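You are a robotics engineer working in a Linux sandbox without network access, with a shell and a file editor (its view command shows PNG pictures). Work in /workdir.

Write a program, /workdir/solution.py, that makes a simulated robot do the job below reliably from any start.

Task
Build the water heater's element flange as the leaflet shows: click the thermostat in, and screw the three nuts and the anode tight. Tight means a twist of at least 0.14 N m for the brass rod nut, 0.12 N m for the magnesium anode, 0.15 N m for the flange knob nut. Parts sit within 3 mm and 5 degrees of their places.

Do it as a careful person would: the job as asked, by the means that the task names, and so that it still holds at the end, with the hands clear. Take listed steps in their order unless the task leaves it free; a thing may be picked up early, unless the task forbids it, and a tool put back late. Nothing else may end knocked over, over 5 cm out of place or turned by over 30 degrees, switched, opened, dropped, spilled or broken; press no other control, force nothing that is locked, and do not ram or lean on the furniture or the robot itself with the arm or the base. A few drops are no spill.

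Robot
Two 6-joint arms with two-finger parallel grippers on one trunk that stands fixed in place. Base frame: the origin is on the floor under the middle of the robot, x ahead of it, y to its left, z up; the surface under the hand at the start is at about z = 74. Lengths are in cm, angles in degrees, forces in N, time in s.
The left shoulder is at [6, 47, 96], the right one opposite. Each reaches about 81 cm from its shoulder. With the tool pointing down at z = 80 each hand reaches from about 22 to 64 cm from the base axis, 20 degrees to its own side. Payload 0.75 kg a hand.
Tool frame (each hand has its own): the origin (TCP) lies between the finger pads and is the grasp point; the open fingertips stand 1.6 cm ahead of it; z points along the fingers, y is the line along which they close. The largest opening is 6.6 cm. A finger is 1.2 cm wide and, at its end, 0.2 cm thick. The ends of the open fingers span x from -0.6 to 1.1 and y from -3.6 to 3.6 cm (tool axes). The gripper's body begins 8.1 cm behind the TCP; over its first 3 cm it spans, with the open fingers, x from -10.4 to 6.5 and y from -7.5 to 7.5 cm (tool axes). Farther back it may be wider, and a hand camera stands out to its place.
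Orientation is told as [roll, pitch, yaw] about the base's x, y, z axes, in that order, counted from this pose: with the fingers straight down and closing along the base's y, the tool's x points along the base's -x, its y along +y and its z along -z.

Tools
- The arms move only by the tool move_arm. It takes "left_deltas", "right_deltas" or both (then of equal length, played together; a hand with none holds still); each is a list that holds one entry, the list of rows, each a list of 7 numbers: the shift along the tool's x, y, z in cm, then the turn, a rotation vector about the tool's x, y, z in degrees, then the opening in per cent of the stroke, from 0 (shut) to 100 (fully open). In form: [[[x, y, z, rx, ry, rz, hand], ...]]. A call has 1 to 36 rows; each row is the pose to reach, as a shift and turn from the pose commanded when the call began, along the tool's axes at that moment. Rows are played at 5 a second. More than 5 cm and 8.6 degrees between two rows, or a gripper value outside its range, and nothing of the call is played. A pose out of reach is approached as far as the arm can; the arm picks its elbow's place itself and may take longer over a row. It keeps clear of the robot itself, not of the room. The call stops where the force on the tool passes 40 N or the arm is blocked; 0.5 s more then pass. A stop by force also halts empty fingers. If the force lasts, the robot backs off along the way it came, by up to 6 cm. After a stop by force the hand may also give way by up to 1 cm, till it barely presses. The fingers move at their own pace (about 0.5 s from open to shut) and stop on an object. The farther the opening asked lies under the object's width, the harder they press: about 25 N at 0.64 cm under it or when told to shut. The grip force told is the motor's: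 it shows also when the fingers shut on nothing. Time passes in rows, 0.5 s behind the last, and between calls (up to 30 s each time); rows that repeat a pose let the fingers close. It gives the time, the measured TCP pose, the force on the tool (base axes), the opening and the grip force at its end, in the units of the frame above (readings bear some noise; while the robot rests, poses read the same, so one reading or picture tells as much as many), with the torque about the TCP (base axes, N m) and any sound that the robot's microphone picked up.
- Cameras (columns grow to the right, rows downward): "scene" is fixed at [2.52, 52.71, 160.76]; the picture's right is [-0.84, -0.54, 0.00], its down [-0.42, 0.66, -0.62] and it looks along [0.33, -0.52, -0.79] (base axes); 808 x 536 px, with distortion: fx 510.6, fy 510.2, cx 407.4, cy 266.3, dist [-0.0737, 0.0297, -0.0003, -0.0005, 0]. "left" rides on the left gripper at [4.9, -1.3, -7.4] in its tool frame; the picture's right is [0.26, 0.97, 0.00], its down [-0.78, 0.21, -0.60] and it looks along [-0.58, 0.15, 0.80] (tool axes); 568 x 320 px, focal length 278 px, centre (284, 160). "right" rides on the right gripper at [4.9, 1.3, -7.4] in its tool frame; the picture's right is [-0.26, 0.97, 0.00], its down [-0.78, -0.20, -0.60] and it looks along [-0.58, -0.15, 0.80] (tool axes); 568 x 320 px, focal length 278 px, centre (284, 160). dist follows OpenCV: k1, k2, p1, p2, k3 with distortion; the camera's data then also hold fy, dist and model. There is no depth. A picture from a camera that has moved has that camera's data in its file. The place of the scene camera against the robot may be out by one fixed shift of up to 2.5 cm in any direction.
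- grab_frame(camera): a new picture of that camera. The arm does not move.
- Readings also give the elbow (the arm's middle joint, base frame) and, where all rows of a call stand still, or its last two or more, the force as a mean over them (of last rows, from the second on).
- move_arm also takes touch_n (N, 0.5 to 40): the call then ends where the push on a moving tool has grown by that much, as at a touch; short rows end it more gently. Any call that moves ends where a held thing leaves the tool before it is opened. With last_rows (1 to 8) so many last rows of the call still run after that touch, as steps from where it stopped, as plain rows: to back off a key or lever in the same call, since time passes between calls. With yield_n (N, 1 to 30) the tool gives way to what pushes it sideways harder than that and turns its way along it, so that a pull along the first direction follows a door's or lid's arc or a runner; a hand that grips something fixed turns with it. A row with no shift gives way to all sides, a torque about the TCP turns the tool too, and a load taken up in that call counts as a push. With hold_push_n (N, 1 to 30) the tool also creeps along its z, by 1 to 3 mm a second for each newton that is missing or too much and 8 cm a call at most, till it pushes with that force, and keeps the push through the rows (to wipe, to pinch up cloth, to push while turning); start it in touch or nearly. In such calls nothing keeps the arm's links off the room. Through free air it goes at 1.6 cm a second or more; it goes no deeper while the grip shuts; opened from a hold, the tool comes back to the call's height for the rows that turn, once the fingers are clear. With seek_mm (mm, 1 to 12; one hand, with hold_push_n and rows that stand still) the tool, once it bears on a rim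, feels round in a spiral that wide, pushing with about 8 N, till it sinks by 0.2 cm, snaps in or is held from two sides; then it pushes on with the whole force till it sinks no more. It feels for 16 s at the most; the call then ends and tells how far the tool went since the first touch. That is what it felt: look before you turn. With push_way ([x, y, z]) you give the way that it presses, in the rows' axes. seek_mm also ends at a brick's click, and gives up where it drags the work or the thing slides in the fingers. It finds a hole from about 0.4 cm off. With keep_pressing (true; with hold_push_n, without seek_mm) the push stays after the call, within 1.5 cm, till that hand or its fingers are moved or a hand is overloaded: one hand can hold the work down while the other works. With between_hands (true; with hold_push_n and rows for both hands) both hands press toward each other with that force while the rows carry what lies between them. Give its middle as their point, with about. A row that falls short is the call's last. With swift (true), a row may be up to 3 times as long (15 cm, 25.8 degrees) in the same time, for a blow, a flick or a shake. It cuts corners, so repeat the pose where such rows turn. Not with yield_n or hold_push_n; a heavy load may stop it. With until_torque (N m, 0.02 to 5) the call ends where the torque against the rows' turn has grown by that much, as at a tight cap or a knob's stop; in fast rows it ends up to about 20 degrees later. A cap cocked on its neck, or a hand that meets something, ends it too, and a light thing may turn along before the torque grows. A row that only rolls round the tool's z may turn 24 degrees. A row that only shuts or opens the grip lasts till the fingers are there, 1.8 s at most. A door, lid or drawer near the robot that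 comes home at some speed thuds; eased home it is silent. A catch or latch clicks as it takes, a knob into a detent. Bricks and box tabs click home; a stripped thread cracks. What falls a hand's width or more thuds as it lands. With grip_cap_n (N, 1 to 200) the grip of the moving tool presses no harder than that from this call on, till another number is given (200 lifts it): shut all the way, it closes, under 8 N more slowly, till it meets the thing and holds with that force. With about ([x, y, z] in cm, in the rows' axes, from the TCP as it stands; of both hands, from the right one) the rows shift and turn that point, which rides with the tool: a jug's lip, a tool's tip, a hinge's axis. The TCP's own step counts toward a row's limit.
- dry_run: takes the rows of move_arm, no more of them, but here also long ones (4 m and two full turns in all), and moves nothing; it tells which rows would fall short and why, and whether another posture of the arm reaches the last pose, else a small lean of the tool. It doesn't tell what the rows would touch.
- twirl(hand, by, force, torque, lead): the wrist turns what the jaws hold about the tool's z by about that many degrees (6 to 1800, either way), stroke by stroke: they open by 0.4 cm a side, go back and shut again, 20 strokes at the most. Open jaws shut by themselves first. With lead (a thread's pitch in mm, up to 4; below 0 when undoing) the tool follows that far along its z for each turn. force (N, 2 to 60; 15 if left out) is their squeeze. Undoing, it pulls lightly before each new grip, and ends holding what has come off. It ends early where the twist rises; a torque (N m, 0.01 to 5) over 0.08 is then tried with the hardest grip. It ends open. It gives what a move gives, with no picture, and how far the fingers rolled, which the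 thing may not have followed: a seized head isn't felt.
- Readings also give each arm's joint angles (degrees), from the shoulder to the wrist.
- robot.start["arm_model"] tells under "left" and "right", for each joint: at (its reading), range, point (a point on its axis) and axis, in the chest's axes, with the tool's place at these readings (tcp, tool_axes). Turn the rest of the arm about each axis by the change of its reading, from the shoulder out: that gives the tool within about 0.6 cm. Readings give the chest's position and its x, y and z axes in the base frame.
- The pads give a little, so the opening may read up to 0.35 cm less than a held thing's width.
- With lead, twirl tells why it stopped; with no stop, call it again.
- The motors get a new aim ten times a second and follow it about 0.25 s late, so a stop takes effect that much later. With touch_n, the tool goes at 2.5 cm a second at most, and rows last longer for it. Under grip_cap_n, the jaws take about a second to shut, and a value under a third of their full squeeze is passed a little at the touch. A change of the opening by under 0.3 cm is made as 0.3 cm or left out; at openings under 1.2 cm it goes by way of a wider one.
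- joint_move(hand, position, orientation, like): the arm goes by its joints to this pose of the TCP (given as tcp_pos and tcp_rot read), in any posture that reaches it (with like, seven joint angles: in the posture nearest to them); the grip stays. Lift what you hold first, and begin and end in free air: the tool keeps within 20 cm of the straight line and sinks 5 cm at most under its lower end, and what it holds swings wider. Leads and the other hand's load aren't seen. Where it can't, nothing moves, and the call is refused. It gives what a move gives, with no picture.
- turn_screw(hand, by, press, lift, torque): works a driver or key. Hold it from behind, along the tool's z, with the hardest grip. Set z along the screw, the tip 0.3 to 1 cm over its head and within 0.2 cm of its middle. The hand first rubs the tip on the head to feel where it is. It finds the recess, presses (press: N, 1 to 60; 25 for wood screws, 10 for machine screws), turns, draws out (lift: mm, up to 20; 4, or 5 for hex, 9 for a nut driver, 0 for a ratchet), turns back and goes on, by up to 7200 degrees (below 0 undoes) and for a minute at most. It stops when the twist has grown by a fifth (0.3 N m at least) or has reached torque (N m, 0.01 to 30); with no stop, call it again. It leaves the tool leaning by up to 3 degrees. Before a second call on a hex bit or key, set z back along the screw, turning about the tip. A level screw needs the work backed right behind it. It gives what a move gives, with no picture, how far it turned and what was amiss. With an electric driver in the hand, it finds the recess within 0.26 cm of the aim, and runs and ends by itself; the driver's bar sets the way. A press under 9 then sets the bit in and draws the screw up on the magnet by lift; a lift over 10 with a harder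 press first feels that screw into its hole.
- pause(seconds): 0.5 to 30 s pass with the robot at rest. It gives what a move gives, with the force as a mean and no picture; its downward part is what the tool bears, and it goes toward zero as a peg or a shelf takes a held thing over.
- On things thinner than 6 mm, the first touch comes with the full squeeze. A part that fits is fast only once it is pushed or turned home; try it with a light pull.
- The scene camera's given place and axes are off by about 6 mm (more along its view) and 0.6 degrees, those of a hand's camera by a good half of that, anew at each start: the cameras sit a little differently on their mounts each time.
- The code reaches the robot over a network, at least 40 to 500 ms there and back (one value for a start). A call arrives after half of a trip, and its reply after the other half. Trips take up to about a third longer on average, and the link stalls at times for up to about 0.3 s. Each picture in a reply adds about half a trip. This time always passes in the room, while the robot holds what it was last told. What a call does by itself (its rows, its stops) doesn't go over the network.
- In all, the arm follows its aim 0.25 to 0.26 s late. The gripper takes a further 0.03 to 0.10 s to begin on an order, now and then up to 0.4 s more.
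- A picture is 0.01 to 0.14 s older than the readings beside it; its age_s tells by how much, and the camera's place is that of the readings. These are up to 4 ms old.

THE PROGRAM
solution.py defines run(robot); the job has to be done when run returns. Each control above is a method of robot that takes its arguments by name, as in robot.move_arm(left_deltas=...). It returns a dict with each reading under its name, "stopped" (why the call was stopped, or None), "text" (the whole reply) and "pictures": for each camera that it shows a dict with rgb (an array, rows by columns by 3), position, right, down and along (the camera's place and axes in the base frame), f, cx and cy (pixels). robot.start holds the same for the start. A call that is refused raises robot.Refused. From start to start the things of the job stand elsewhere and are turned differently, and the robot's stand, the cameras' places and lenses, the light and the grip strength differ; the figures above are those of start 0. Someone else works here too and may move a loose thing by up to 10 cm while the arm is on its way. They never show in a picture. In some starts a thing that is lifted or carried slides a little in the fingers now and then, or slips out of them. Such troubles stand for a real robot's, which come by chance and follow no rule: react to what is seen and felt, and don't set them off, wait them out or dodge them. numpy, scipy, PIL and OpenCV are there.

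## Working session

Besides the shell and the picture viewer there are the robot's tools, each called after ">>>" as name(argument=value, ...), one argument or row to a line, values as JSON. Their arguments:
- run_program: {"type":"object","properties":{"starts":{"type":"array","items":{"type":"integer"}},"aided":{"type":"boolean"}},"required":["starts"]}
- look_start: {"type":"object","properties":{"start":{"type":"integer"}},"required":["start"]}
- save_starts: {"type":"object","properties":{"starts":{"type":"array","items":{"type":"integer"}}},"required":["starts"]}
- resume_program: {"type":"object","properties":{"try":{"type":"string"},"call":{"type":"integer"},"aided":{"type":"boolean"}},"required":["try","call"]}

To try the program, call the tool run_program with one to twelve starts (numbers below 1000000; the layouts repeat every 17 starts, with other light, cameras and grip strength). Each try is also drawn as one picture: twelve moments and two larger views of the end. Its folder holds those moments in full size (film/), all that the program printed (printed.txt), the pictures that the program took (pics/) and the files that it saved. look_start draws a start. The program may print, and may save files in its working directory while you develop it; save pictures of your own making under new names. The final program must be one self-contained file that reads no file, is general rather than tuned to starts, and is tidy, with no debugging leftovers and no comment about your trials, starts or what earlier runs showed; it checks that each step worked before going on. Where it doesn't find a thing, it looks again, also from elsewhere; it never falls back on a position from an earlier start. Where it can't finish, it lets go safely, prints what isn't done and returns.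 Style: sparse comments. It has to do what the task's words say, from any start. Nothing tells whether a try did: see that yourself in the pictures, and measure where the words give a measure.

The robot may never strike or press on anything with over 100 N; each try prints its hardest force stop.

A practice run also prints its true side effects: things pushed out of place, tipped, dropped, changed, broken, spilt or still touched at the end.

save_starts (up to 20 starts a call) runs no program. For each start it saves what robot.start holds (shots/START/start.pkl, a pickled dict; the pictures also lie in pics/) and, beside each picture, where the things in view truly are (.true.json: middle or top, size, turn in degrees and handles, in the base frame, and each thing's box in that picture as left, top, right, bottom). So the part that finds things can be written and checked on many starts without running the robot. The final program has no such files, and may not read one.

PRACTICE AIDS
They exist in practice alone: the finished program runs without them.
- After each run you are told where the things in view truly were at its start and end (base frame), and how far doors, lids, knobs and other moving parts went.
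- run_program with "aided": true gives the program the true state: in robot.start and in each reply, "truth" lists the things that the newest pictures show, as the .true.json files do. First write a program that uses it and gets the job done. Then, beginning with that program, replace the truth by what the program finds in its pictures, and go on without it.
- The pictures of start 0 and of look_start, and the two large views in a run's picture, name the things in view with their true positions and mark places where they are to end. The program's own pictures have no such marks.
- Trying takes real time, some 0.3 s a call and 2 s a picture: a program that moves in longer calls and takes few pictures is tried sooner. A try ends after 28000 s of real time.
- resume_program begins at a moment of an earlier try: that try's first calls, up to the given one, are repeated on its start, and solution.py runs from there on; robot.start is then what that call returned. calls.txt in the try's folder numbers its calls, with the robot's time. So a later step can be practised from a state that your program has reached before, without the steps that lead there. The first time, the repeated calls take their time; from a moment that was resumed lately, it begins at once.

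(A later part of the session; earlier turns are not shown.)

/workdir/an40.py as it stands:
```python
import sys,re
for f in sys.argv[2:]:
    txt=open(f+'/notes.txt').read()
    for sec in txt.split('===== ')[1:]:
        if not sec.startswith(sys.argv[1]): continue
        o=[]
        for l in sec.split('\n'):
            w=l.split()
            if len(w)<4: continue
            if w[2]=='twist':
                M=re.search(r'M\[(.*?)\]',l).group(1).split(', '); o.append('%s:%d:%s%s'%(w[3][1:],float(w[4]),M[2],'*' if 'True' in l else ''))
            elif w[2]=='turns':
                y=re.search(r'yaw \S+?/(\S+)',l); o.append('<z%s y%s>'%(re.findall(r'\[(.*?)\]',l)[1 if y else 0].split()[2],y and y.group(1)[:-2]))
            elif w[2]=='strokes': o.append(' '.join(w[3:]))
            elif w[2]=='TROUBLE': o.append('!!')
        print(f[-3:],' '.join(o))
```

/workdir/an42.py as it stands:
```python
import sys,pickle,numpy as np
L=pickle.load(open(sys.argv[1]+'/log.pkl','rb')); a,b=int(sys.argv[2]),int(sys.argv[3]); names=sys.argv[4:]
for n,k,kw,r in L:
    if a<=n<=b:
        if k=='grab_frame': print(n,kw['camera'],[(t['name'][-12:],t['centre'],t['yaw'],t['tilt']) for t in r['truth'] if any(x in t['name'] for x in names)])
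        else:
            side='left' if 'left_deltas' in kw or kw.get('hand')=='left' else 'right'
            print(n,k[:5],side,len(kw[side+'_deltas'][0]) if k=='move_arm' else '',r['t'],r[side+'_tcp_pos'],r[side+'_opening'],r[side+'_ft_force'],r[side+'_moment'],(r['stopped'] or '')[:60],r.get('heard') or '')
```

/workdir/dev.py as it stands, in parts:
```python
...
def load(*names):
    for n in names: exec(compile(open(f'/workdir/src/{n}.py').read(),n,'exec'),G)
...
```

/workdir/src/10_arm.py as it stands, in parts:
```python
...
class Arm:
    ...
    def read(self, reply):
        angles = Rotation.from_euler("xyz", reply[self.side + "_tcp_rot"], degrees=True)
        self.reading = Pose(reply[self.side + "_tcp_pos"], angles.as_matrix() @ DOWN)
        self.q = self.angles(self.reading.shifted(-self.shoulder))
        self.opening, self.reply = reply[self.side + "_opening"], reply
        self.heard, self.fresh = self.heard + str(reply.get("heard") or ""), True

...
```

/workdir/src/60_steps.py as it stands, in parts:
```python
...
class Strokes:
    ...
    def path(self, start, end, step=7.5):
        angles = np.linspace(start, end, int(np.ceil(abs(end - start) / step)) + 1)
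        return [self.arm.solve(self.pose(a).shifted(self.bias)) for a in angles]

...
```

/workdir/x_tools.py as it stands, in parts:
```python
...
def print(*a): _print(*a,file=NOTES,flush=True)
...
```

```bash
cd /workdir && for k in rod knob anode; do echo $k; python an40.py $k runs/030_* | sed 's/<z[^ ]* y/</g; s/\.2:99:/ /g' | cut -c1-420; done
```

```text
rod
100 left -10 70 40 <122> <122> <192> <210> .20:69:0.07 .20:70:0.04 .20:69:0.04 <-10> .20:69:0.09 .20:69:0.12 .20:69:0.07 <164> .20:30:-0.22* .35:48:-0.15* <147>
t85 !! right 90 70 40 <198> <198> <-73> <88> <97> .20:70:0.07 .20:69:0.1 .20:69:0.16 <246> .20:70:0.04 .20:70:0.05 .20:2:-0.1* .35:32:-0.09* <217>
t86 right 80 70 40 <19> <19> <242> <106> <155> .20:69:0.12 .20:69:0.15 .20:11:-0.12* .35:69:0.17 .20:28:-0.12* <-15>
t87 !! right 90 70 40 <89> <89> <178> <-86> <240> .20:70:0.13 .20:69:0.18 .20:12:-0.03* .35:6:-0.37* <107>
t88 left -10 70 40 <-15> <-15> <90> <131> .20:69:0.09 .20:69:0.11 .20:70:0.09 <-84> .20:70:0.09 .20:70:-0.09 .20:70:0.13 <75> .20:69:0.2 .20:45:-0.09* .35:69:0.26 .20:69:0.33 .20:8:-0.12* .35:70:0.26 .20:9:-0.06* <6>
t89 right 80 70 40 <233> <233> <50> <232> <237> .20:69:0.14 .20:70:0.07 .20:69:0.1 <32> .20:70:0.17 .20:68:-0.21* .35:70:-0.03 .20:33:-0.2* <250>
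t90 right 90 70 40 <13> <13> <196> <63> <240> .20:70:0.07 .20:70:0.09 .20:70:0.31 <44> .20:24:-0.34* .35:69:0.16 .20:1:-0.15* <25>
t91 right 90 70 40 <-47> <-47> <192> <60> <24> .20:69:0.11 .20:69:0.13 .20:69:0.15 <177> .20:69:0.1 .20:69:0.13 .20:69:0.19 <-1> .20:29:-0.18* !! right 90 70 40 <-8> <-8> .20:70:0.23 .20:5:-0.16* .35:69:0.27 .20:70:0.29 .20:70:0.25 <-27> .20:70:0.26 .20:7:-0.14* .35:70:0.24 .20:11:-0.02* <-28>
t93 left -10 70 40 <21> <21> <221> <-43> <230> .20:69:0.07 .20:69:0.11 .20:32:-0.15* .35:20:-0.07* <47>
t95 left -10 70 40 <-29> <-29> <33> <83> <61> .20:70:0.37 .20:22:-0.15* .35:69:0.32 .20:24:-0.17* <-11>
t96 left -10 70 40 <-68> <-68> <-8> <261> .20:69:0.08 .20:69:0.08 .20:69:0.1 <50> .20:69:0.12 .20:12:-0.16* .35:67:-0.16* <-51>
t99 left -10 70 40 <176> <176> <255> <-42> .20:69:0.09 .20:69:0.07 .20:69:0.1 <122> .20:69:0.09 .20:69:0.1 .20:70:0.11 <-85> .20:69:0.16 .20:22:-0.16* .35:22:-0.2* <172>
knob
100 left -60 70 34 <33> <33> <250> <171> <124> <71> <66> <235> .20:30:-0.25* .35:70:0.15 .20:2:-0.15* <200>
100 right 110 70 34 <140> <140> <242> <35> .20:13:-0.26* .35:24:-0.19* <20>
t85 left -70 70 34 <236> <236> <74> <-80> <134> <86> <230> .20:70:0.1 .20:53:-0.29* .35:71:0.41 .20:25:-0.42* <107>
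t85 right 130 70 34 <86> <86> <-40> <-20> .20:69:0.42 !! right 140 70 34 <-39> !! right 140 70 34 <-39> !! !! !! !! !! !! !!
t86 left -50 70 34 <-57> <-57> <201> <114> <20> <220> <-78> <185> .20:25:-0.32* .35:39:-0.21* <161>
t86 right 110 70 34 <-44> <-44> <229> <45> <210> .20:14:-0.24* .35:29:-0.27* <192>
t87 left -70 70 34 <-18> <-18> <179> <9> <217> <228> <41> .20:70:0.16 .20:70:0.12 .20:30:-0.21* .35:12:-0.22* <224>
t87 right 130 70 34 <254> <254> <4> <154> .20:31:-0.3* .35:33:-0.21* <123>
t88 left -30 70 34 <204> <204> <-82> <-8> <77> <190> .20:70:0.1 .20:45:-0.28* .35:70:0.34 .20:3:-0.27* <77>
t88 !! right 100 70 34 <38> <38> <4> <-81> .20:69:-0.01 .20:69:0.31 .20:68:0.09 <197> !! right 100 70 34 <197> <197> .20:69:0.35 .20:12:-0.25* .35:69:0.33 .20:69:0.36 .20:69:0.38 <195> .20:70:0.39 .20:13:-0.24* .35:70:0.41 .20:14:-0.27* <195>
t89 left -30 70 34 <220> <220> <-24> <180> <-49> <251> <80> .20:24:-0.3* .35:39:-0.09* <48>
t89 right 100 70 34 <0> <0> <12> <267> .20:70:0.44 .20:23:-0.42* .35:31:-0.15* <231>
t90 left -50 70 34 <152> <152> <-52> <79> <201> <199> .20:69:0.15 .20:69:0.15 .20:22:-0.34* .35:33:-0.37* <31>
t90 right 110 70 34 <103> <103> <-48> <-26> .20:12:-0.31* .35:70:0.11 .20:70:0.28 .20:6:-0.25* .35:70:0.3 .20:12:-0.01* <-53>
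t91 left -80 70 42 <193> <193> <66> <0> <-89> <190> <-11> .20:70:0.1 .20:71:0.15 .20:71:0.14 <139> .20:70:0.25 .20:71:0.2 .20:10:-0.24* .35:73:0.35 .20:73:0.35 <71> .20:71:0.32 .20:71:0.28 .20:11:-0.24* .35:14:-0.2* <70>
t91 right 130 70 34 <259> <259> <-16> <163> <222> .20:69:0.13 .20:69:0.43 .20:20:-0.32* .35:25:-0.21* <133>
t93 left -40 70 34 <232> <232> <11> <124> <263> <244> .20:69:0.1 .20:56:-0.25* .35:69:0.53 .20:15:-0.32* <101>
t93 right 130 70 34 <112> <112> <9> <19> .20:69:0.25 .20:0:-0.28* .35:1:-0.25* <-19>
t95 left -50 70 34 <45> <45> <248> <153> <6> <171> <-45> .20:39:-0.41* .35:57:-0.2* <-80>
t95 right 110 70 34 <-36> <-36> <-13> <-5> .20:70:0.04 .20:69:0.0 .20:69:0.15 <154> .20:70:-0.01 .20:69:0.07 .20:69:0.08 <141> .20:69:0.08 .20:70:0.07 .20:0:-0.1* .35:43:0.0* <139>
t96 left -30 70 34 <-45> <-45> <-7> <42> <130> .20:69:0.06 .20:69:0.13 .20:69:0.11 <-81> .20:69:0.2 .20:24:-0.23* !! left -30 70 34 <194> <194> .20:1:-0.27* .35:35:-0.25* <185>
t96 right 90 70 34 <266> <266> <-67> <-77> .20:70:0.07 .20:70:0.09 .20:38:-0.24* .35:11:-0.07* <110>
t99 !! left -60 70 34 <-77> <-77> <205> <133> <76> <-19> <19> <206> .20:69:0.39 .20:69:0.16 .20:2:-0.11* .35:35:-0.31* <154>
t99 right 110 70 34 <-23> <-23> <210> <233> .20:17:-0.12* .35:7:-0.45* <215>
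anode
100 right 100 100 48 <80> <80> .20:99:0.13 .20:99:0.13 .20:99:0.13 <136> .20:99:0.09 .20:99:0.11 .20:99:0.13 <192> .20:99:0.12 .20:99:0.16 .20:99:0.13 <246> .20:100:0.11 .20:99:0.12 .20:99:0.13 <-60> .20:99:0.1 .20:99:0.17 .20:31:-0.14* .35:99:0.37 .20:99:0.33 <80> .20:13:-0.22* .35:99:0.38 .20:45:-0.23* <80>
t86 right 100 100 40 <92> <92> .20:99:0.09 .20:98:0.1 .20:99:0.12 <153> .20:99:0.12 .20:99:0.12 .20:99:0.15 <217> .20:99:0.13 .20:99:0.12 .20:99:0.1 <-83> .20:98:0.11 .20:99:0.09 .20:99:0.12 <-25> .20:99:0.15 .20:99:0.12 .20:99:0.26 <92> .20:3:-0.1* .35:99:0.08 .20:3:0.0* <92>
t87 left 0 100 40 <90> <90> .20:99:0.13 .20:100:0.1 .20:99:0.1 <150> .20:99:0.12 .20:100:0.13 .20:99:0.13 <209> .20:99:0.12 .20:100:0.11 .20:99:0.13 <268> .20:100:0.15 .20:100:0.11 .20:99:0.14 <-36> .20:99:0.1 .20:99:0.11 .20:99:0.4 <90> .20:7:-0.34* .35:99:0.39 .20:99:0.46 .20:10:-0.32* .35:100:0.38 .20:99:0.42 .20:10:-0.32* .35:99:0.43 .20:99:0.42 <90> .20:10:-0.29* .35:99:0.38 .20:11:-0.31* <90>
t88 right 90 90 48 <94> <94> .20:90:0.08 .20:90:0.14 .20:90:0.13 <182> .20:90:0.12 .20:90:0.14 .20:89:0.16 <270> .20:90:0.08 .20:90:0.16 .20:90:0.06 <0> .20:90:0.08
t89 right 90 100 40 <90> <90> .20:99:0.12 .20:99:0.14 .20:99:0.14 <148> .20:99:0.14 .20:99:0.12 .20:99:0.11 <211> .20:99:0.14 .20:99:0.13 .20:99:0.13 <-88> .20:99:0.16 .20:99:0.13 .20:99:0.17 <-28> .20:99:0.09 .20:99:0.14 .20:98:0.24 <90> .20:98:0.27 .20:98:0.28 .20:98:0.28 <90> .20:16:-0.16* .35:99:0.31 .20:98:0.28 !! right 90 100 40 <90> <90> .20:99:0.31 .20:99:0.29 .20:99:0.31 <90> .20:99:0.3 .20:99:0.32 .20:12:-0
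t90 right 100 100 40 <100> <100> .20:100:0.08 .20:100:0.09 .20:99:0.1 <159> .20:99:0.13 .20:100:0.1 .20:99:0.1 <219> .20:99:0.09 .20:99:0.08 .20:99:0.08 <-81> .20:99:0.11 .20:100:0.06 .20:99:0.1 <-21> .20:99:0.09 .20:99:0.12 .20:48:-0.23* .35:99:0.3 .20:4:-0.29* <86>
t91 left 0 100 40 <88> <88> .20:99:0.09 .20:99:0.08 .20:99:0.1 <145> .20:99:0.08 .20:99:0.07 .20:99:0.1 <196> .20:99:0.09
t93 right 100 100 40 <91> <91> .20:99:0.11 .20:99:0.06 .20:99:0.06 <151> .20:99:0.1 .20:99:0.12 .20:99:0.11 <212> .20:99:0.09 .20:99:0.07 .20:99:0.08 <-88> .20:99:0.14 .20:99:0.08 .20:99:0.12 <-27> .20:99:0.09 .20:99:0.06 .20:50:-0.24* .35:99:0.31 .20:99:0.31 <90> .20:1:-0.29* .35:19:-0.25* <90>
t95 right 100 100 48 <78> <78> .20:100:0.13 .20:99:0.12 .20:99:0.09 <138> .20:99:0.13 .20:99:0.1 .20:99:0.14 <202> .20:99:0.14 .20:99:0.12 .20:99:0.12 <257> .20:99:0.12 .20:99:0.1 .20:99:0.11 <-42> .20:99:0.1 .20:99:0.11 .20:33:-0.29* .35:99:0.34 .20:99:0.31 <80> .20:99:0.34 .20:51:-0.09* .35:99:0.3 .20:99:0.35 .20:99:0.28 <79> .20:13:-0.23* .35:99:0.28 .20:12:-0.24* <79>
t96 right 90 90 48 <84> <84> .20:89:0.1 .20:89:0.13 .20:90:0.14 <172> .20:89:0.11 .20:90:0.15 .20:90:0.1 <260> .20:90:0.12 .20:90:0.07 .20:89:0.1 <-12> .20:89:0.15 .20:89:0.14 .20:90:0.12 <77> .20:89:0.18 .20:90:0.15 .20:89:0.14 <166> .20:88:-0.28* .35:89:0.37 .20:14:-0.32* <85>
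t99 right 100 100 48 <84> <84> .20:100:0.12 .20:99:0.14 .20:99:0.14 <144> .20:100:0.16 .20:99:0.15 .20:100:0.14 <199> .20:100:0.17 .20:99:0.11 .20:100:0.1 <258> .20:99:0.14 .20:99:0.13 .20:100:0.14 <-43> .20:100:0.11 .20:99:0.15 .20:42:-0.26* .35:99:0.38 .20:99:0.38 <83> .20:14:-0.17* .35:100:0.35 .20:50:-0.07* <83>
```

```bash
cd /workdir && cat > an45.py <<'EOF'
import sys,pickle,re,collections,numpy as np
C=collections.Counter(); ex={}
for f in sys.argv[1:]:
    L=pickle.load(open(f+'/log.pkl','rb'))
    for n,k,kw,r in L:
        if k=='grab_frame': continue
        for l in r['text'].split('\n'):
            if l.strip() and not l.startswith(('left_','right_','chest','t:')):
                key=re.sub(r'[-\d.]+','#',l)[:230]; C[key]+=1; ex.setdefault(key,[]).append((f[-3:],n,bool(r['stopped'])))
for k,v in C.most_common(): print(v,k,ex[k][:4] if v<30 else '')
EOF
python an45.py runs/030_* | cut -c1-360
```

```text
3389 right joints allow a turn about the tool's z of: [#, #] 
3046 left joints allow a turn about the tool's z of: [#, #] 
532 head pan, tilt: [#, #] 
341 stops so far: # 
59 stopped in row # (right hand): the torque grew by the amount asked; the commanded pose is now the measured one 
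44 stopped in row # (left hand): the torque grew by the amount asked; the commanded pose is now the measured one 
16 heard: snap [('100', 89, False), ('t85', 60, False), ('t85', 356, False), ('t86', 69, False)]
5 heard: pop [('t85', 355, False), ('t87', 393, False), ('t90', 395, False), ('t95', 370, False)]
4 stopped in row # (right hand): the held thing left the tool; the commanded pose is now the measured one [('t85', 542, True), ('t89', 394, True), ('t91', 403, True), ('t99', 414, True)]
2 stopped in row # (left hand): the held thing left the tool; the commanded pose is now the measured one [('t91', 141, True), ('t93', 80, True)]
2 stopped in row # (right hand): the arm was blocked; the commanded pose is now the measured one [('t96', 343, True), ('t96', 402, True)]
1 right hand out of reach, approached as far as the arm can: row # (row #: the arm is stretched; short by # cm and # degrees) [('t96', 362, False)]
```

```bash
cd /workdir && python - <<'EOF'
import pickle
for f in '100 85 86 87 88 89 90 91 93 95 96 99'.split():
    L=pickle.load(open('runs/030_start%s/log.pkl'%f,'rb'))
    print(f,[(n,r['t'],r.get('heard')) for n,k,kw,r in L if r.get('heard')])
EOF
python an42.py runs/030_start87 384 400 thermostat flange | cut -c1-260; grep -n "#39[0-9]\|#38[5-9]" runs/030_start87/notes.txt | cut -c1-200
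```

```text
100 [(89, 194.9, 'snap')]
85 [(60, 135.8, 'snap'), (355, 783.2, 'pop'), (356, 784.6, 'snap')]
86 [(69, 139.2, 'snap')]
87 [(65, 130.5, 'snap'), (393, 762.4, 'pop'), (395, 765.3, 'snap')]
88 [(103, 182.4, 'snap')]
89 [(85, 189.1, 'snap')]
90 [(61, 109.0, 'snap'), (395, 731.6, 'pop')]
91 [(83, 190.7, 'snap')]
93 [(63, 119.1, 'snap')]
95 [(66, 139.9, 'snap'), (370, 796.4, 'pop'), (371, 797.9, 'snap')]
96 [(59, 105.2, 'snap'), (454, 812.5, 'pop'), (456, 814.8, 'snap')]
99 [(61, 119.3, 'snap')]
384 move_ right 5 752.2 [42.99, 3.3, 99.37] 5.21 [0.7, 0.6, -4.1] [0.05, 0.18, 0.02]  
385 left [('athed flange', [43.7, 2.5, 94.4], -90.0, 1), ('lange gasket', [38.4, -42.8, 75.5], -11.0, 9), ('m thermostat', [40.1, 0.5, 82.2], -90.0, 0), ('nge knob nut', [23.8, 9.5, 76.1], -147.0, 0), ('nge knob nut', [23.5, -28.7, 76.1], -146.0, 0), ('e work 
386 right [('athed flange', [43.6, 2.5, 94.4], -90.0, 1), ('lange gasket', [38.4, -42.8, 75.5], -11.0, 9), ('m thermostat', [40.1, 0.5, 82.2], -90.0, 0), ('nge knob nut', [23.8, 9.5, 76.1], -147.0, 0), ('nge knob nut', [23.5, -28.7, 76.1], -146.0, 0), ('e work
387 move_ right 9 756.4 [43.0, 3.28, 94.08] 5.21 [0.0, 0.8, -3.3] [0.09, 0.19, 0.04]  
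388 left [('athed flange', [43.6, 2.5, 89.1], -90.0, 1), ('lange gasket', [38.4, -42.8, 75.5], -11.0, 9), ('m thermostat', [40.1, 0.5, 82.2], -90.0, 0), ('nge knob nut', [23.8, 9.5, 76.1], -147.0, 0), ('nge knob nut', [23.5, -28.7, 76.1], -146.0, 0), ('e work 
389 right [('athed flange', [43.6, 2.5, 89.0], -90.0, 1), ('lange gasket', [38.4, -42.8, 75.5], -11.0, 9), ('m thermostat', [40.1, 0.5, 82.2], -90.0, 0), ('nge knob nut', [23.8, 9.5, 76.1], -147.0, 0), ('nge knob nut', [23.5, -28.7, 76.1], -146.0, 0), ('e work
390 move_ right 5 759.6 [42.98, 3.3, 91.83] 5.21 [0.5, -0.3, -3.1] [0.03, 0.13, -0.11]  
391 left [('athed flange', [43.6, 2.5, 86.8], -90.0, 1), ('lange gasket', [38.4, -42.8, 75.5], -11.0, 9), ('m thermostat', [40.1, 0.5, 82.2], -90.0, 0), ('nge knob nut', [23.8, 9.5, 76.1], -147.0, 0), ('nge knob nut', [23.5, -28.7, 76.1], -146.0, 0), ('e work 
392 right [('athed flange', [43.6, 2.5, 86.8], -90.0, 1), ('lange gasket', [38.4, -42.8, 75.5], -11.0, 9), ('m thermostat', [40.1, 0.5, 82.2], -90.0, 0), ('nge knob nut', [23.8, 9.5, 76.1], -147.0, 0), ('nge knob nut', [23.5, -28.7, 76.1], -146.0, 0), ('e work
393 move_ right 3 762.4 [43.01, 3.37, 91.25] 5.21 [-5.2, -8.2, -1.6] [-0.12, 0.28, -0.01]  pop
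394 move_ right 2 763.6 [43.0, 3.38, 91.25] 5.21 [-0.4, 0.7, -0.9] [-0.04, -0.17, -0.03]  
395 move_ right 2 765.3 [43.0, 3.38, 91.25] 6.59 [0.9, 0.4, 1.1] [-0.01, 0.1, 0.04]  snap
396 move_ right 7 767.5 [39.71, 2.13, 92.47] 6.59 [3.0, 6.2, -3.9] [-0.03, 0.03, 0.14]  
397 left [('athed flange', [43.6, 2.6, 86.3], -90.0, 0), ('lange gasket', [38.4, -42.8, 75.5], -11.0, 9), ('m thermostat', [40.1, 0.5, 82.2], -90.0, 0), ('nge knob nut', [23.8, 9.5, 76.1], -147.0, 0), ('nge knob nut', [23.5, -28.7, 76.1], -146.0, 0), ('e work 
398 right [('athed flange', [43.6, 2.6, 86.3], -90.0, 0), ('lange gasket', [38.4, -42.8, 75.5], -11.0, 9), ('m thermostat', [40.1, 0.5, 82.2], -90.0, 0), ('nge knob nut', [23.8, 9.5, 76.1], -147.0, 0), ('nge knob nut', [23.5, -28.7, 76.1], -146.0, 0), ('e work
399 move_ right 28 775.8 [27.26, -42.72, 87.3] 6.59 [4.2, 0.7, -0.8] [-0.07, 0.08, 0.03]  
400 right [('athed flange', [43.6, 2.6, 86.3], -90.0, 0), ('lange gasket', [38.4, -42.8, 75.5], -11.0, 9), ('m thermostat', [40.1, 0.5, 82.2], -90.0, 0), ('nge knob nut', [23.8, 9.5, 76.1], -147.0, 0), ('nge knob nut', [23.5, -28.7, 76.1], -146.0, 0), ('e work
150: 752 #386/133 stage 0.78 err [ 0.01  0.06 -0.14] yaw -0.1/0.0 lean 0.5/1 [ 0.13  0.12  8.06  0.48 -0.15 -0.13]
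151: 756 #387/133 lower 6.30 0 [ 0.03  0.05  2.76  0.26 -0.13 -0.02] 5.21 F[0.0, 0.8, -3.3] M[0.09, 0.19, 0.04]
152: 756 #389/135 stage 0.81 err [-0.01  0.02 -0.06] yaw -0.1/0.0 lean 0.2/1 [ 0.09  0.05  2.74  0.21 -0.02 -0.07]
153: 759 #390/135 lower 4.10 0 [ 0.    0.06  0.51  0.2  -0.07  0.12] 5.21 F[0.5, -0.3, -3.1] M[0.03, 0.13, -0.11]
154: 759 #392/137 stage 0.84 err [-0.02  0.05 -0.09] yaw 0.1/0.0 lean 0.3/1 [ 0.08  0.09  0.51  0.28 -0.03  0.09]
155: 762 #393/137 lower 3.00 0 [ 0.14  0.11 -0.06  0.12 -0.6  -0.05] 5.21 F[-5.2, -8.2, -1.6] M[-0.12, 0.28, -0.01]
156: 767 #398/139 placed 0.81 err [-0.09 -0.   -0.14] yaw -0.0/0.0 lean 0.5/0 [ 0.06  0.05 -0.04 -0.33 -0.36 -0.04]
```

```bash
cd /workdir && python - <<'EOF'
import pickle
for f in '100 85 86 87 88 89 90 91 93 95 96 99'.split():
    L=pickle.load(open('runs/030_start%s/log.pkl'%f,'rb')); last=None; o=[]
    for n,k,kw,r in L:
        if r.get('heard'): o.append('#%d %s'%(n,r['heard']))
        if k=='grab_frame' and o:
            t=[t for t in r['truth'] if 'thermostat' in t['name']]; c=[t for t in r['truth'] if 'carrier' in t['name']]
            if t and c:
                v=(t[0]['centre'][2],t[0]['tilt'])
                if v!=last: o.append('%d:%s'%(n,v)); last=v
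    print(f,' '.join(o)[:400])
EOF
grep -h "lower 3.00" runs/030_*/notes.txt | cut -c1-160; python an42.py runs/030_start90 390 402 thermostat "athed" | cut -c1-200; grep -i "thermostat" runs/030_start90/printed.txt | cut -c1-300
```

```text
100 #89 snap 94:(82.2, 0)
85 #60 snap 67:(82.2, 0) #355 pop #356 snap 407:(82.1, 0)
86 #69 snap 75:(82.2, 0)
87 #65 snap 71:(82.2, 0) #393 pop #395 snap
88 #103 snap 110:(82.2, 0)
89 #85 snap 91:(82.2, 0)
90 #61 snap 67:(82.2, 0) #395 pop 402:(82.1, 0) 449:(82.2, 0) 454:(82.1, 0)
91 #83 snap 89:(82.2, 0)
93 #63 snap 69:(82.2, 0)
95 #66 snap 72:(82.2, 0) #370 pop #371 snap 373:(82.1, 0)
96 #59 snap 65:(82.2, 0) #454 pop #456 snap
99 #61 snap 67:(82.2, 0)
 866 #397/126 lower 3.00 0 [ 0.17  0.16 -0.03  0.45 -0.45 -0.16] 5.32 F[-4.9, -6.6, -1.8] M[-0.13, 0.31, -0.02]
 783 #355/121 lower 3.00 0 [ 0.08  0.23 -0.06  0.45 -0.29 -0.01] 5.14 F[-0.9, -4.4, 1.0] M[-0.13, 0.18, 0.38]
 778 #372/124 lower 3.00 0 [ 0.11  0.01 -0.07  0.4  -0.31  0.24] 5.15 F[-2.3, -0.9, 0.0] M[-0.33, -0.08, -0.02]
 762 #393/137 lower 3.00 0 [ 0.14  0.11 -0.06  0.12 -0.6  -0.05] 5.21 F[-5.2, -8.2, -1.6] M[-0.12, 0.28, -0.01]
 856 #425/137 lower 3.00 0 [ 0.17  0.07 -0.04  0.22 -0.18  0.04] 5.13 F[-6.8, -5.1, -2.2] M[-0.33, 0.03, -0.1]
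 988 #442/142 lower 3.00 0 [ 0.05  0.02 -0.14 -0.12 -0.35  0.26] 5.14 F[-1.7, -2.5, -0.1] M[0.0, 0.26, 0.03]
 733 #398/133 lower 3.00 0 [ 0.18  0.2   0.06  0.43 -0.45 -0.14] 5.31 F[-6.6, -9.1, -1.4] M[-0.06, 0.13, 0.04]
1131 #515/158 lower 3.00 0 [ 0.03  0.09 -0.14  0.62 -0.23 -0.21] 5.14 F[-2.9, -3.7, -1.2] M[-0.35, 0.04, -0.01]
 703 #387/124 lower 3.00 0 [ 0.11  0.09 -0.06  0.47 -0.06  0.08] 5.14 F[-5.1, -3.5, -2.4] M[-0.39, 0.06, -0.08]
 795 #369/125 lower 3.00 0 [ 0.14  0.12 -0.08  0.35 -0.57 -0.03] 5.33 F[-5.7, -8.9, -1.9] M[-0.12, 0.26, 0.0]
 812 #454/159 lower 3.00 0 [ 0.16  0.11 -0.08  0.52 -0.03 -0.11] 5.32 F[-6.4, -7.0, -3.1] M[-0.24, 0.15, 0.08]
 750 #397/130 lower 3.00 0 [ 0.19  0.16 -0.02  0.99 -0.13 -0.3 ] 5.15 F[-6.0, -6.1, -1.7] M[-0.39, 0.11, -0.03]
390 left [('athed flange', [48.6, 2.6, 94.4], -90.0, 1), ('m thermostat', [45.1, 0.5, 82.2], -90.0, 0)]
391 right [('athed flange', [48.6, 2.6, 94.4], -90.0, 1), ('m thermostat', [45.1, 0.5, 82.2], -90.0, 0)]
392 move_ right 9 729.2 [47.57, 2.81, 93.46] 5.31 [0.3, 0.0, -4.3] [-0.03, 0.13, 0.06]  
393 left [('athed flange', [48.6, 2.6, 89.2], -90.0, 1), ('m thermostat', [45.1, 0.5, 82.2], -90.0, 0)]
394 right [('athed flange', [48.6, 2.6, 89.2], -90.0, 1), ('m thermostat', [45.1, 0.5, 82.2], -90.0, 0)]
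395 move_ right 5 731.6 [47.69, 2.85, 91.6] 5.31 [-5.0, -9.0, -2.3] [-0.03, 0.13, 0.09]  pop
396 left [('athed flange', [48.6, 2.6, 87.4], -90.0, 2), ('m thermostat', [45.1, 0.5, 82.2], -90.0, 0)]
397 right [('athed flange', [48.6, 2.6, 87.4], -90.0, 2), ('m thermostat', [45.1, 0.5, 82.2], -90.0, 0)]
398 move_ right 4 733.8 [47.7, 2.8, 90.58] 5.31 [-6.6, -9.1, -1.4] [-0.06, 0.13, 0.04]  
399 move_ right 2 734.8 [47.71, 2.75, 90.49] 5.31 [0.5, 1.2, -3.3] [0.08, -0.1, 0.12]  
400 move_ right 2 736.0 [47.7, 2.76, 90.45] 6.6 [0.1, -0.3, -0.6] [0.01, -0.14, -0.02]  
401 move_ right 7 737.9 [44.63, 1.14, 91.54] 6.6 [3.8, 5.4, -4.1] [-0.05, 0.05, 0.07]  
402 left [('athed flange', [48.4, 2.6, 86.3], -90.0, 0), ('m thermostat', [45.1, 0.5, 82.1], -91.0, 0)]
```

```bash
cd /workdir && python - <<'EOF'
import pickle,numpy as np
for f,a in (('90',380),('87',385),('85',345),('95',362),('96',445),('86',365)):
    L=pickle.load(open('runs/030_start%s/log.pkl'%f,'rb')); last=None; o=[]
    for n,k,kw,r in L:
        if n<a: continue
        if r.get('heard'): o.append('#%d %s'%(n,r['heard']))
        if k=='grab_frame':
            g=lambda s:[(t['centre'],t['yaw'],t['tilt']) for t in r['truth'] if s in t['name']]
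            v=(g('thermostat'),g('carrier'),g('sheathed'))
            if all(v) and v!=last and len(o)<(14 if f=='90' else 6): o.append('%d:%s'%(n,str(v).replace('[','').replace(']','').replace(',',''))); last=v
    print(f,'\n  '.join(o))
print([t for t in r['truth'] if 'thermo' in t['name']])
EOF
sed -n '/===== flange/,/===== gasket/p' runs/030_start90/notes.txt | cut -c1-170 | tail -16
```

```text
90 380:((45.1 0.5 82.2 -90.0 0) (48.5 2.5 83.8 -90.0 0) (48.6 2.6 101.1 -91.0 1))
  384:((45.1 0.5 82.2 -90.0 0) (48.5 2.5 83.8 -90.0 0) (48.3 2.4 97.4 -90.0 1))
  385:((45.1 0.5 82.2 -90.0 0) (48.5 2.5 83.8 -90.0 0) (48.3 2.4 97.3 -90.0 1))
  387:((45.1 0.5 82.2 -90.0 0) (48.5 2.5 83.8 -90.0 0) (48.7 2.5 97.5 -90.0 1))
  390:((45.1 0.5 82.2 -90.0 0) (48.5 2.5 83.8 -90.0 0) (48.6 2.6 94.4 -90.0 1))
  393:((45.1 0.5 82.2 -90.0 0) (48.5 2.5 83.8 -90.0 0) (48.6 2.6 89.2 -90.0 1))
  #395 pop
  396:((45.1 0.5 82.2 -90.0 0) (48.5 2.5 83.8 -90.0 0) (48.6 2.6 87.4 -90.0 2))
  402:((45.1 0.5 82.1 -91.0 0) (48.5 2.5 83.8 -90.0 0) (48.4 2.6 86.3 -90.0 0))
  449:((45.1 0.5 82.2 -91.0 0) (48.5 2.5 83.8 -90.0 0) (48.6 2.6 86.3 -90.0 1))
  454:((45.1 0.5 82.1 -91.0 0) (48.5 2.5 83.8 -90.0 0) (48.4 2.6 86.3 -90.0 0))
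  584:((44.9 0.4 82.1 -91.0 0) (48.3 2.4 83.8 -91.0 0) (48.3 2.5 86.3 -91.0 0))
  617:((44.9 0.4 82.1 -91.0 0) (48.4 2.4 83.8 -91.0 0) (48.3 2.5 86.3 -91.0 0))
  648:((45.0 0.4 82.1 -91.0 0) (48.4 2.4 83.8 -91.0 0) (48.3 2.5 86.3 -91.0 0))
87 385:((40.1 0.5 82.2 -90.0 0) (43.5 2.5 83.8 -90.0 0) (43.7 2.5 94.4 -90.0 1))
  386:((40.1 0.5 82.2 -90.0 0) (43.5 2.5 83.8 -90.0 0) (43.6 2.5 94.4 -90.0 1))
  388:((40.1 0.5 82.2 -90.0 0) (43.5 2.5 83.8 -90.0 0) (43.6 2.5 89.1 -90.0 1))
  389:((40.1 0.5 82.2 -90.0 0) (43.5 2.5 83.8 -90.0 0) (43.6 2.5 89.0 -90.0 1))
  391:((40.1 0.5 82.2 -90.0 0) (43.5 2.5 83.8 -90.0 0) (43.6 2.5 86.8 -90.0 1))
  #393 pop
  #395 snap
85 345:((40.1 0.5 82.2 -90.0 0) (43.5 2.5 83.8 -90.0 0) (43.6 2.6 97.3 -90.0 1))
  347:((40.1 0.5 82.2 -90.0 0) (43.5 2.5 83.8 -90.0 0) (43.5 2.6 94.6 -91.0 0))
  348:((40.1 0.5 82.2 -90.0 0) (43.5 2.5 83.8 -90.0 0) (43.5 2.6 94.5 -91.0 0))
  350:((40.1 0.5 82.2 -90.0 0) (43.5 2.5 83.8 -90.0 0) (43.6 2.5 89.1 -89.0 0))
  353:((40.1 0.5 82.2 -90.0 0) (43.5 2.5 83.8 -90.0 0) (43.6 2.5 86.9 -90.0 1))
  354:((40.1 0.5 82.2 -90.0 0) (43.5 2.5 83.8 -90.0 0) (43.5 2.5 86.8 -90.0 1))
  #355 pop
  #356 snap
95 362:((45.1 0.5 82.2 -90.0 0) (48.5 2.5 83.8 -90.0 0) (48.5 2.5 94.6 -90.0 0))
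  364:((45.1 0.5 82.2 -90.0 0) (48.5 2.5 83.8 -90.0 0) (48.6 2.5 89.1 -90.0 0))
  367:((45.1 0.5 82.2 -90.0 0) (48.5 2.5 83.8 -90.0 0) (48.6 2.6 87.0 -90.0 1))
  #370 pop
  #371 snap
  373:((45.1 0.5 82.1 -90.0 0) (48.5 2.5 83.8 -90.0 0) (48.6 2.6 86.3 -90.0 0))
96 446:((50.1 0.5 82.2 -90.0 0) (53.5 2.5 83.8 -90.0 0) (53.4 2.5 94.4 -90.0 0))
  449:((50.1 0.5 82.2 -90.0 0) (53.5 2.5 83.8 -90.0 0) (53.5 2.5 89.0 -90.0 1))
  452:((50.1 0.5 82.2 -90.0 0) (53.5 2.5 83.8 -90.0 0) (53.6 2.5 87.0 -90.0 0))
  #454 pop
  #456 snap
  458:((50.1 0.5 82.2 -90.0 0) (53.5 2.5 83.8 -90.0 0) (53.6 2.6 86.3 -90.0 0))
86 365:((45.1 0.5 82.2 -90.0 0) (48.5 2.5 83.8 -90.0 0) (48.4 2.5 94.5 -90.0 0))
  367:((45.1 0.5 82.2 -90.0 0) (48.5 2.5 83.8 -90.0 0) (48.5 2.4 89.3 -90.0 0))
  368:((45.1 0.5 82.2 -90.0 0) (48.5 2.5 83.8 -90.0 0) (48.5 2.4 89.2 -90.0 0))
  370:((45.1 0.5 82.2 -90.0 0) (48.5 2.5 83.8 -90.0 0) (48.4 2.4 87.1 -90.0 1))
  371:((45.1 0.5 82.2 -90.0 0) (48.5 2.5 83.8 -90.0 0) (48.4 2.4 87.0 -90.0 1))
  376:((45.1 0.5 82.2 -90.0 0) (48.5 2.5 83.8 -90.0 0) (48.5 2.5 86.3 -90.0 0))
[{'name': 'stem thermostat', 'centre': [44.6, 0.3, 82.2], 'size': [2.6, 2.0, 12.5], 'yaw': -93.0, 'tilt': 0, 'foot_top_z': [75.9, 88.4]}]
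 700 #370/119 over 0.65 err [-0.01 -0.05  0.04] yaw 0.6/0.0 lean 1.1/1 [-0.47  0.17 17.54  0.14  1.12  0.59]
 708 #376/121 align 0.66 err [-0.03 -0.06 -0.01] yaw -0.4/-1.0 lean 0.3/0 [ 0.14  0.24 15.19  0.03  0.26 -0.44]
 716 #381/123 align 0.71 err [ 0.   -0.08  0.03] yaw -1.0/-1.0 lean 0.7/1 [ 0.09 -0.08 14.93 -0.71  0.06 -0.99]
 721 #385/125 stage 0.76 err [ 0.01 -0.04  0.  ] yaw -0.9/0.0 lean 1.4/1 [-0.   -0.12 11.1   0.16 -1.36 -0.92]
 723 #386/125 lower 14.20 0 [ 0.24 -0.02 11.3   0.48 -0.22 -0.12] 5.31 F[-0.3, -1.4, -10.5] M[-0.06, -0.05, -0.03]
 723 #388/127 stage 0.76 err [ 0.04 -0.02  0.  ] yaw 0.2/0.0 lean 0.8/1 [ 0.27  0.08 11.3   0.77 -0.16  0.17]
 726 #389/127 lower 11.70 0 [ 0.03  0.03  8.12  0.28 -0.23  0.07] 5.31 F[-0.1, -0.3, -3.3] M[-0.02, 0.2, 0.06]
 726 #391/129 stage 0.74 err [-0.04 -0.05 -0.07] yaw 0.0/0.0 lean 0.2/1 [ 0.07  0.07  8.13  0.19 -0.07  0.03]
 729 #392/129 lower 6.30 0 [ 0.1   0.02  2.88  0.03 -0.16 -0.2 ] 5.31 F[0.3, 0.0, -4.3] M[-0.03, 0.13, 0.06]
 729 #394/131 stage 0.74 err [ 0.01 -0.04 -0.12] yaw 0.5/0.0 lean 0.5/1 [0.04 0.07 2.88 0.04 0.46 0.47]
 731 #395/131 lower 4.10 0 [ 0.3   0.2   1.07  0.4  -0.66 -0.13] 5.31 F[-5.0, -9.0, -2.3] M[-0.03, 0.13, 0.09]
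 731 #397/133 stage 0.76 err [-0.04  0.01 -0.13] yaw 0.2/0.0 lean 1.2/2 [-0.09  0.05  1.07 -0.43  1.11  0.24]
 733 #398/133 lower 3.00 0 [ 0.18  0.2   0.06  0.43 -0.45 -0.14] 5.31 F[-6.6, -9.1, -1.4] M[-0.06, 0.13, 0.04]
 737 #403/135 placed 0.82 err [ 0.04 -0.03 -0.12] yaw -0.1/0.0 lean 0.1/0 [-0.04  0.06 -0.02 -0.07 -0.13 -0.1 ]
CHECKPOINT flange call 403
===== gasket 737.9
```

```bash
cd /workdir && python - <<'EOF'
import pickle,numpy as np,glob
L=pickle.load(open('runs/030_start90/log.pkl','rb'))
for n,k,kw,r in L:
    if n in (395,396): print(n,k,[x for x in r.keys()],repr(r['text'])[:1100])
    if 'snap' in r['text'] or 'pop' in r['text']: print('>>',n,k)
import collections
for f in sorted(glob.glob('runs/*/log.pkl')):
    try: L=pickle.load(open(f,'rb'))
    except Exception: continue
    h=[(x[0],x[3].get('heard')) for x in L if len(x)>3 and isinstance(x[3],dict) and x[3].get('heard')]
    if any(v!='snap' for _,v in h): print(f[5:-8],h)
EOF
grep -n "^39[3-9]\|^40[0-3]" runs/030_start90/calls.txt | cut -c1-200
```

```text
>> 61 move_arm
395 move_arm ['stopped', 'text', 't', 'left_tcp_pos', 'left_tcp_rot', 'left_ft_force', 'left_moment', 'left_opening', 'left_grasp_force', 'left_joint angles', 'left_elbow', 'right_tcp_pos', 'right_tcp_rot', 'right_ft_force', 'right_moment', 'right_opening', 'right_grasp_force', 'right_joint angles', 'right_elbow', "right joints allow a turn about the tool's z of", 'chest position', 'chest axes', 'heard', 'truth'] "t: 731.6\nleft_tcp_pos: [38.07, 17.75, 96.91]\nleft_tcp_rot: [1.6, -23.2, -63.1]\nleft_ft_force: [-0.6, 0.4, -0.3]\nleft_moment: [0.02, -0.01, -0.01]\nleft_opening: 6.56\nleft_grasp_force: 0.0\nleft_joint angles: [38.7, 3.4, 0.0, 106.7, 10.5, 48.4, -29.5]\nleft_elbow: [12.0, 42.21, 125.6]\nright_tcp_pos: [47.69, 2.85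, 91.6]\nright_tcp_rot: [15.9, -79.2, 12.6]\nright_ft_force: [-5.0, -9.0, -2.3]\nright_moment: [-0.03, 0.13, 0.09]\nright_opening: 5.31\nright_grasp_force: 32.6\nright_joint angles: [58.8, 41.4, 0.0, 88.8, -130.0, 39.9, 146.4]\nright_elbow: [18.6, -26.21, 114.59]\nright joints allow a turn about the tool's z of: [20.0, -320.0]\nchest position: [0.01, -0.0, 95.99]\nchest axes: [[1.0, 0.0, 0.0], [0.0, 1.0, 0.0001], [0.0, -0.0001, 1.0]]\nheard: pop"
>> 395 move_arm
396 grab_frame ['stopped', 'text', 'taken', 'truth'] 'taken'
393:393 729.2 s grab_frame
394:394 729.4 s grab_frame
395:395 731.6 s move_arm
396:396 731.7 s grab_frame
397:397 731.8 s grab_frame
398:398 733.8 s move_arm
399:399 734.8 s move_arm
400:400 736.0 s move_arm
401:401 737.9 s move_arm
402:402 738.0 s grab_frame
403:403 738.1 s grab_frameTraceback (most recent call last):
  File "<stdin>", line 10, in <module>
KeyError: 3
```

```bash
cd /workdir && python - <<'EOF'
import pickle,numpy as np,glob,os,re
for f in sorted(glob.glob('runs/*/log.pkl')):
    try: L=pickle.load(open(f,'rb'))
    except Exception: continue
    try: h=[(x[0],x[3].get('heard')) for x in L if x[3].get('heard')]
    except Exception: continue
    nf=os.path.dirname(f)+'/notes.txt'; txt=open(nf).read() if os.path.exists(nf) else ''
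    low=re.findall(r'#(\d+)/\d+ lower (3\.\d+|4\.10) ',txt)
    if any(v!='snap' for _,v in h) or ('lower 3.00' in txt and 'flange' in txt): print(f[5:-8],h,low[-3:])
EOF
```

```text
026_start5 [(48, 'snap'), (110, 'pop')] []
027_start43 [] [('94', '4.10'), ('97', '3.00')]
028_start53 [(63, 'snap'), (458, 'pop'), (463, 'snap'), (1175, 'thud')] [('106', '3.30'), ('458', '4.10'), ('461', '3.00')]
028_start62 [(67, 'snap')] [('109', '3.30'), ('567', '4.10'), ('570', '3.00')]
028_start64 [(61, 'snap')] [('95', '3.30'), ('847', '4.10'), ('850', '3.00')]
029_start68 [] [('74', '4.10'), ('77', '3.00')]
029_start73 [] [('72', '4.10'), ('75', '3.00')]
029_start75 [] [('86', '4.10'), ('89', '3.00')]
029_start76 [] [('75', '4.10'), ('76', '4.10'), ('79', '3.00')]
029_start77 [] [('110', '4.10'), ('113', '3.00')]
029_start80 [] [('72', '4.10'), ('75', '3.00')]
030_start100 [(89, 'snap')] [('118', '3.30'), ('394', '4.10'), ('397', '3.00')]
030_start85 [(60, 'snap'), (355, 'pop'), (356, 'snap')] [('91', '3.30'), ('352', '4.10'), ('355', '3.00')]
030_start86 [(69, 'snap')] [('106', '3.30'), ('369', '4.10'), ('372', '3.00')]
030_start87 [(65, 'snap'), (393, 'pop'), (395, 'snap')] [('95', '3.30'), ('390', '4.10'), ('393', '3.00')]
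030_start88 [(103, 'snap')] [('138', '3.30'), ('422', '4.10'), ('425', '3.00')]
030_start89 [(85, 'snap')] [('114', '3.30'), ('439', '4.10'), ('442', '3.00')]
030_start90 [(61, 'snap'), (395, 'pop')] [('93', '3.30'), ('395', '4.10'), ('398', '3.00')]
030_start91 [(83, 'snap')] [('122', '3.30'), ('512', '4.10'), ('515', '3.00')]
030_start93 [(63, 'snap')] [('113', '3.30'), ('384', '4.10'), ('387', '3.00')]
030_start95 [(66, 'snap'), (370, 'pop'), (371, 'snap')] [('98', '3.30'), ('366', '4.10'), ('369', '3.00')]
030_start96 [(59, 'snap'), (454, 'pop'), (456, 'snap')] [('392', '4.10'), ('451', '4.10'), ('454', '3.00')]
030_start99 [(61, 'snap')] [('91', '3.30'), ('394', '4.10'), ('397', '3.00')]
```

```bash
cd /workdir && grep -n "#10[0-9]/\|#11[0-9]/\|#9[0-9]/\|=====" runs/026_start5/notes.txt | cut -c1-190 | head -30; python an42.py runs/026_start5 104 114 thermostat | cut -c1-180; echo; grep "#45[5-9]/\|#46[0-9]/" runs/028_start53/notes.txt | cut -c1-170;  python an42.py runs/028_start53 456 466 thermostat athed | cut -c1-180
```

```text
104 left [('m thermostat', [44.9, 0.7, 82.2], -91.0, 0)]
105 right [('m thermostat', [44.9, 0.7, 82.2], -91.0, 0)]
106 move_ right 7 181.5 [48.37, 3.57, 94.07] 5.17 [-8.3, -9.2, 11.4] [-0.05, 0.04, 0.07]  
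107 move_ right 7 183.6 [48.34, 3.55, 93.98] 5.14 [-7.2, -11.5, 11.2] [0.15, 0.1, 0.26]  
108 move_ right 7 185.6 [49.14, 2.99, 93.61] 5.14 [-0.5, -4.2, 8.0] [0.2, 0.16, 0.15]  
109 move_ right 8 187.8 [48.61, 3.45, 93.55] 5.14 [2.2, 0.1, 7.1] [0.25, 0.17, -0.08]  
110 move_ right 8 190.0 [47.88, 3.97, 93.03] 5.14 [-3.2, -5.3, 5.0] [0.5, 0.18, 0.12]  pop
111 move_ right 6 191.8 [48.09, 3.76, 93.09] 5.14 [-1.3, -1.0, 4.8] [0.34, 0.3, -0.13]  
112 left [('m thermostat', [45.4, 1.7, 82.4], -90.0, 11)]
113 right [('m thermostat', [45.4, 1.7, 82.4], -90.0, 11)]
114 move_ right 2 193.2 [48.19, 3.67, 93.04] 5.14 [-0.7, -1.6, 0.9] [0.23, 0.11, 0.21]  

 781 #455/156 lower 6.30 0 [ 0.13  0.09  3.03  0.28 -0.39 -0.19] 5.31 F[0.3, 0.2, -3.1] M[-0.06, 0.22, 0.02]
 781 #457/158 stage 0.73 err [-0.04  0.05 -0.15] yaw -0.2/-1.0 lean 0.4/1 [ 0.11  0.07  3.05  0.16 -0.38 -0.22]
 783 #458/158 lower 4.10 0 [ 0.21  0.12  0.9   0.4  -0.51  0.01] 5.31 F[-2.1, -1.4, -4.0] M[-0.17, 0.25, 0.01]
 783 #460/160 stage 0.69 err [-0.08 -0.02 -0.11] yaw 0.2/-1.0 lean 0.3/1 [ 0.07  0.08  0.99 -0.01  0.32  0.17]
 785 #461/160 lower 3.00 0 [ 0.19  0.14 -0.18  0.21 -0.79 -0.04] 5.31 F[-3.7, -8.5, -2.0] M[-0.2, 0.26, 0.01]
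 790 #466/162 placed (289.17 0.77) err [-0.03  0.02 -0.18] yaw -0.1/-1.0 lean 0.5/0 [ 0.12  0.07 -0.08 -0.32 -0.37 -0.06]
 798 #468/163 inspect gasket right 0.94 err [ 0.09 -0.13 -0.1 ] yaw -0.0/79.0 lean 9.2/9 [ -3.81 -45.81  -0.09]
456 left [('athed flange', [43.2, 2.9, 89.4], -91.0, 1), ('m thermostat', [39.7, 1.0, 82.2], -91.0, 0)]
457 right [('athed flange', [43.2, 2.9, 89.4], -91.0, 1), ('m thermostat', [39.7, 1.0, 82.2], -91.0, 0)]
458 move_ right 5 783.6 [42.9, 3.7, 92.62] 5.31 [-2.1, -1.4, -4.0] [-0.17, 0.25, 0.01]  pop
459 left [('athed flange', [43.3, 3.0, 87.3], -91.0, 1), ('m thermostat', [39.7, 1.0, 82.2], -91.0, 0)]
460 right [('athed flange', [43.3, 3.0, 87.3], -91.0, 1), ('m thermostat', [39.7, 1.0, 82.2], -91.0, 0)]
461 move_ right 4 785.9 [42.8, 3.76, 91.51] 5.31 [-3.7, -8.5, -2.0] [-0.2, 0.26, 0.01]  
462 move_ right 2 786.9 [42.82, 3.76, 91.51] 5.31 [0.3, -0.2, -1.7] [0.0, -0.24, 0.05]  
463 move_ right 2 788.6 [42.82, 3.76, 91.52] 6.59 [-1.0, 0.0, -0.4] [0.02, 0.12, 0.03]  snap
464 move_ right 7 790.6 [39.81, 2.2, 92.69] 6.59 [2.8, 4.8, -3.9] [-0.07, 0.05, 0.09]  
465 left [('athed flange', [43.2, 3.0, 86.3], -91.0, 0), ('m thermostat', [39.7, 1.0, 82.2], -91.0, 0)]
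466 right [('athed flange', [43.2, 3.0, 86.3], -91.0, 0), ('m thermostat', [39.7, 1.0, 82.2], -91.0, 0)]grep: runs/026_start5/notes.txt: No such file or directory
```

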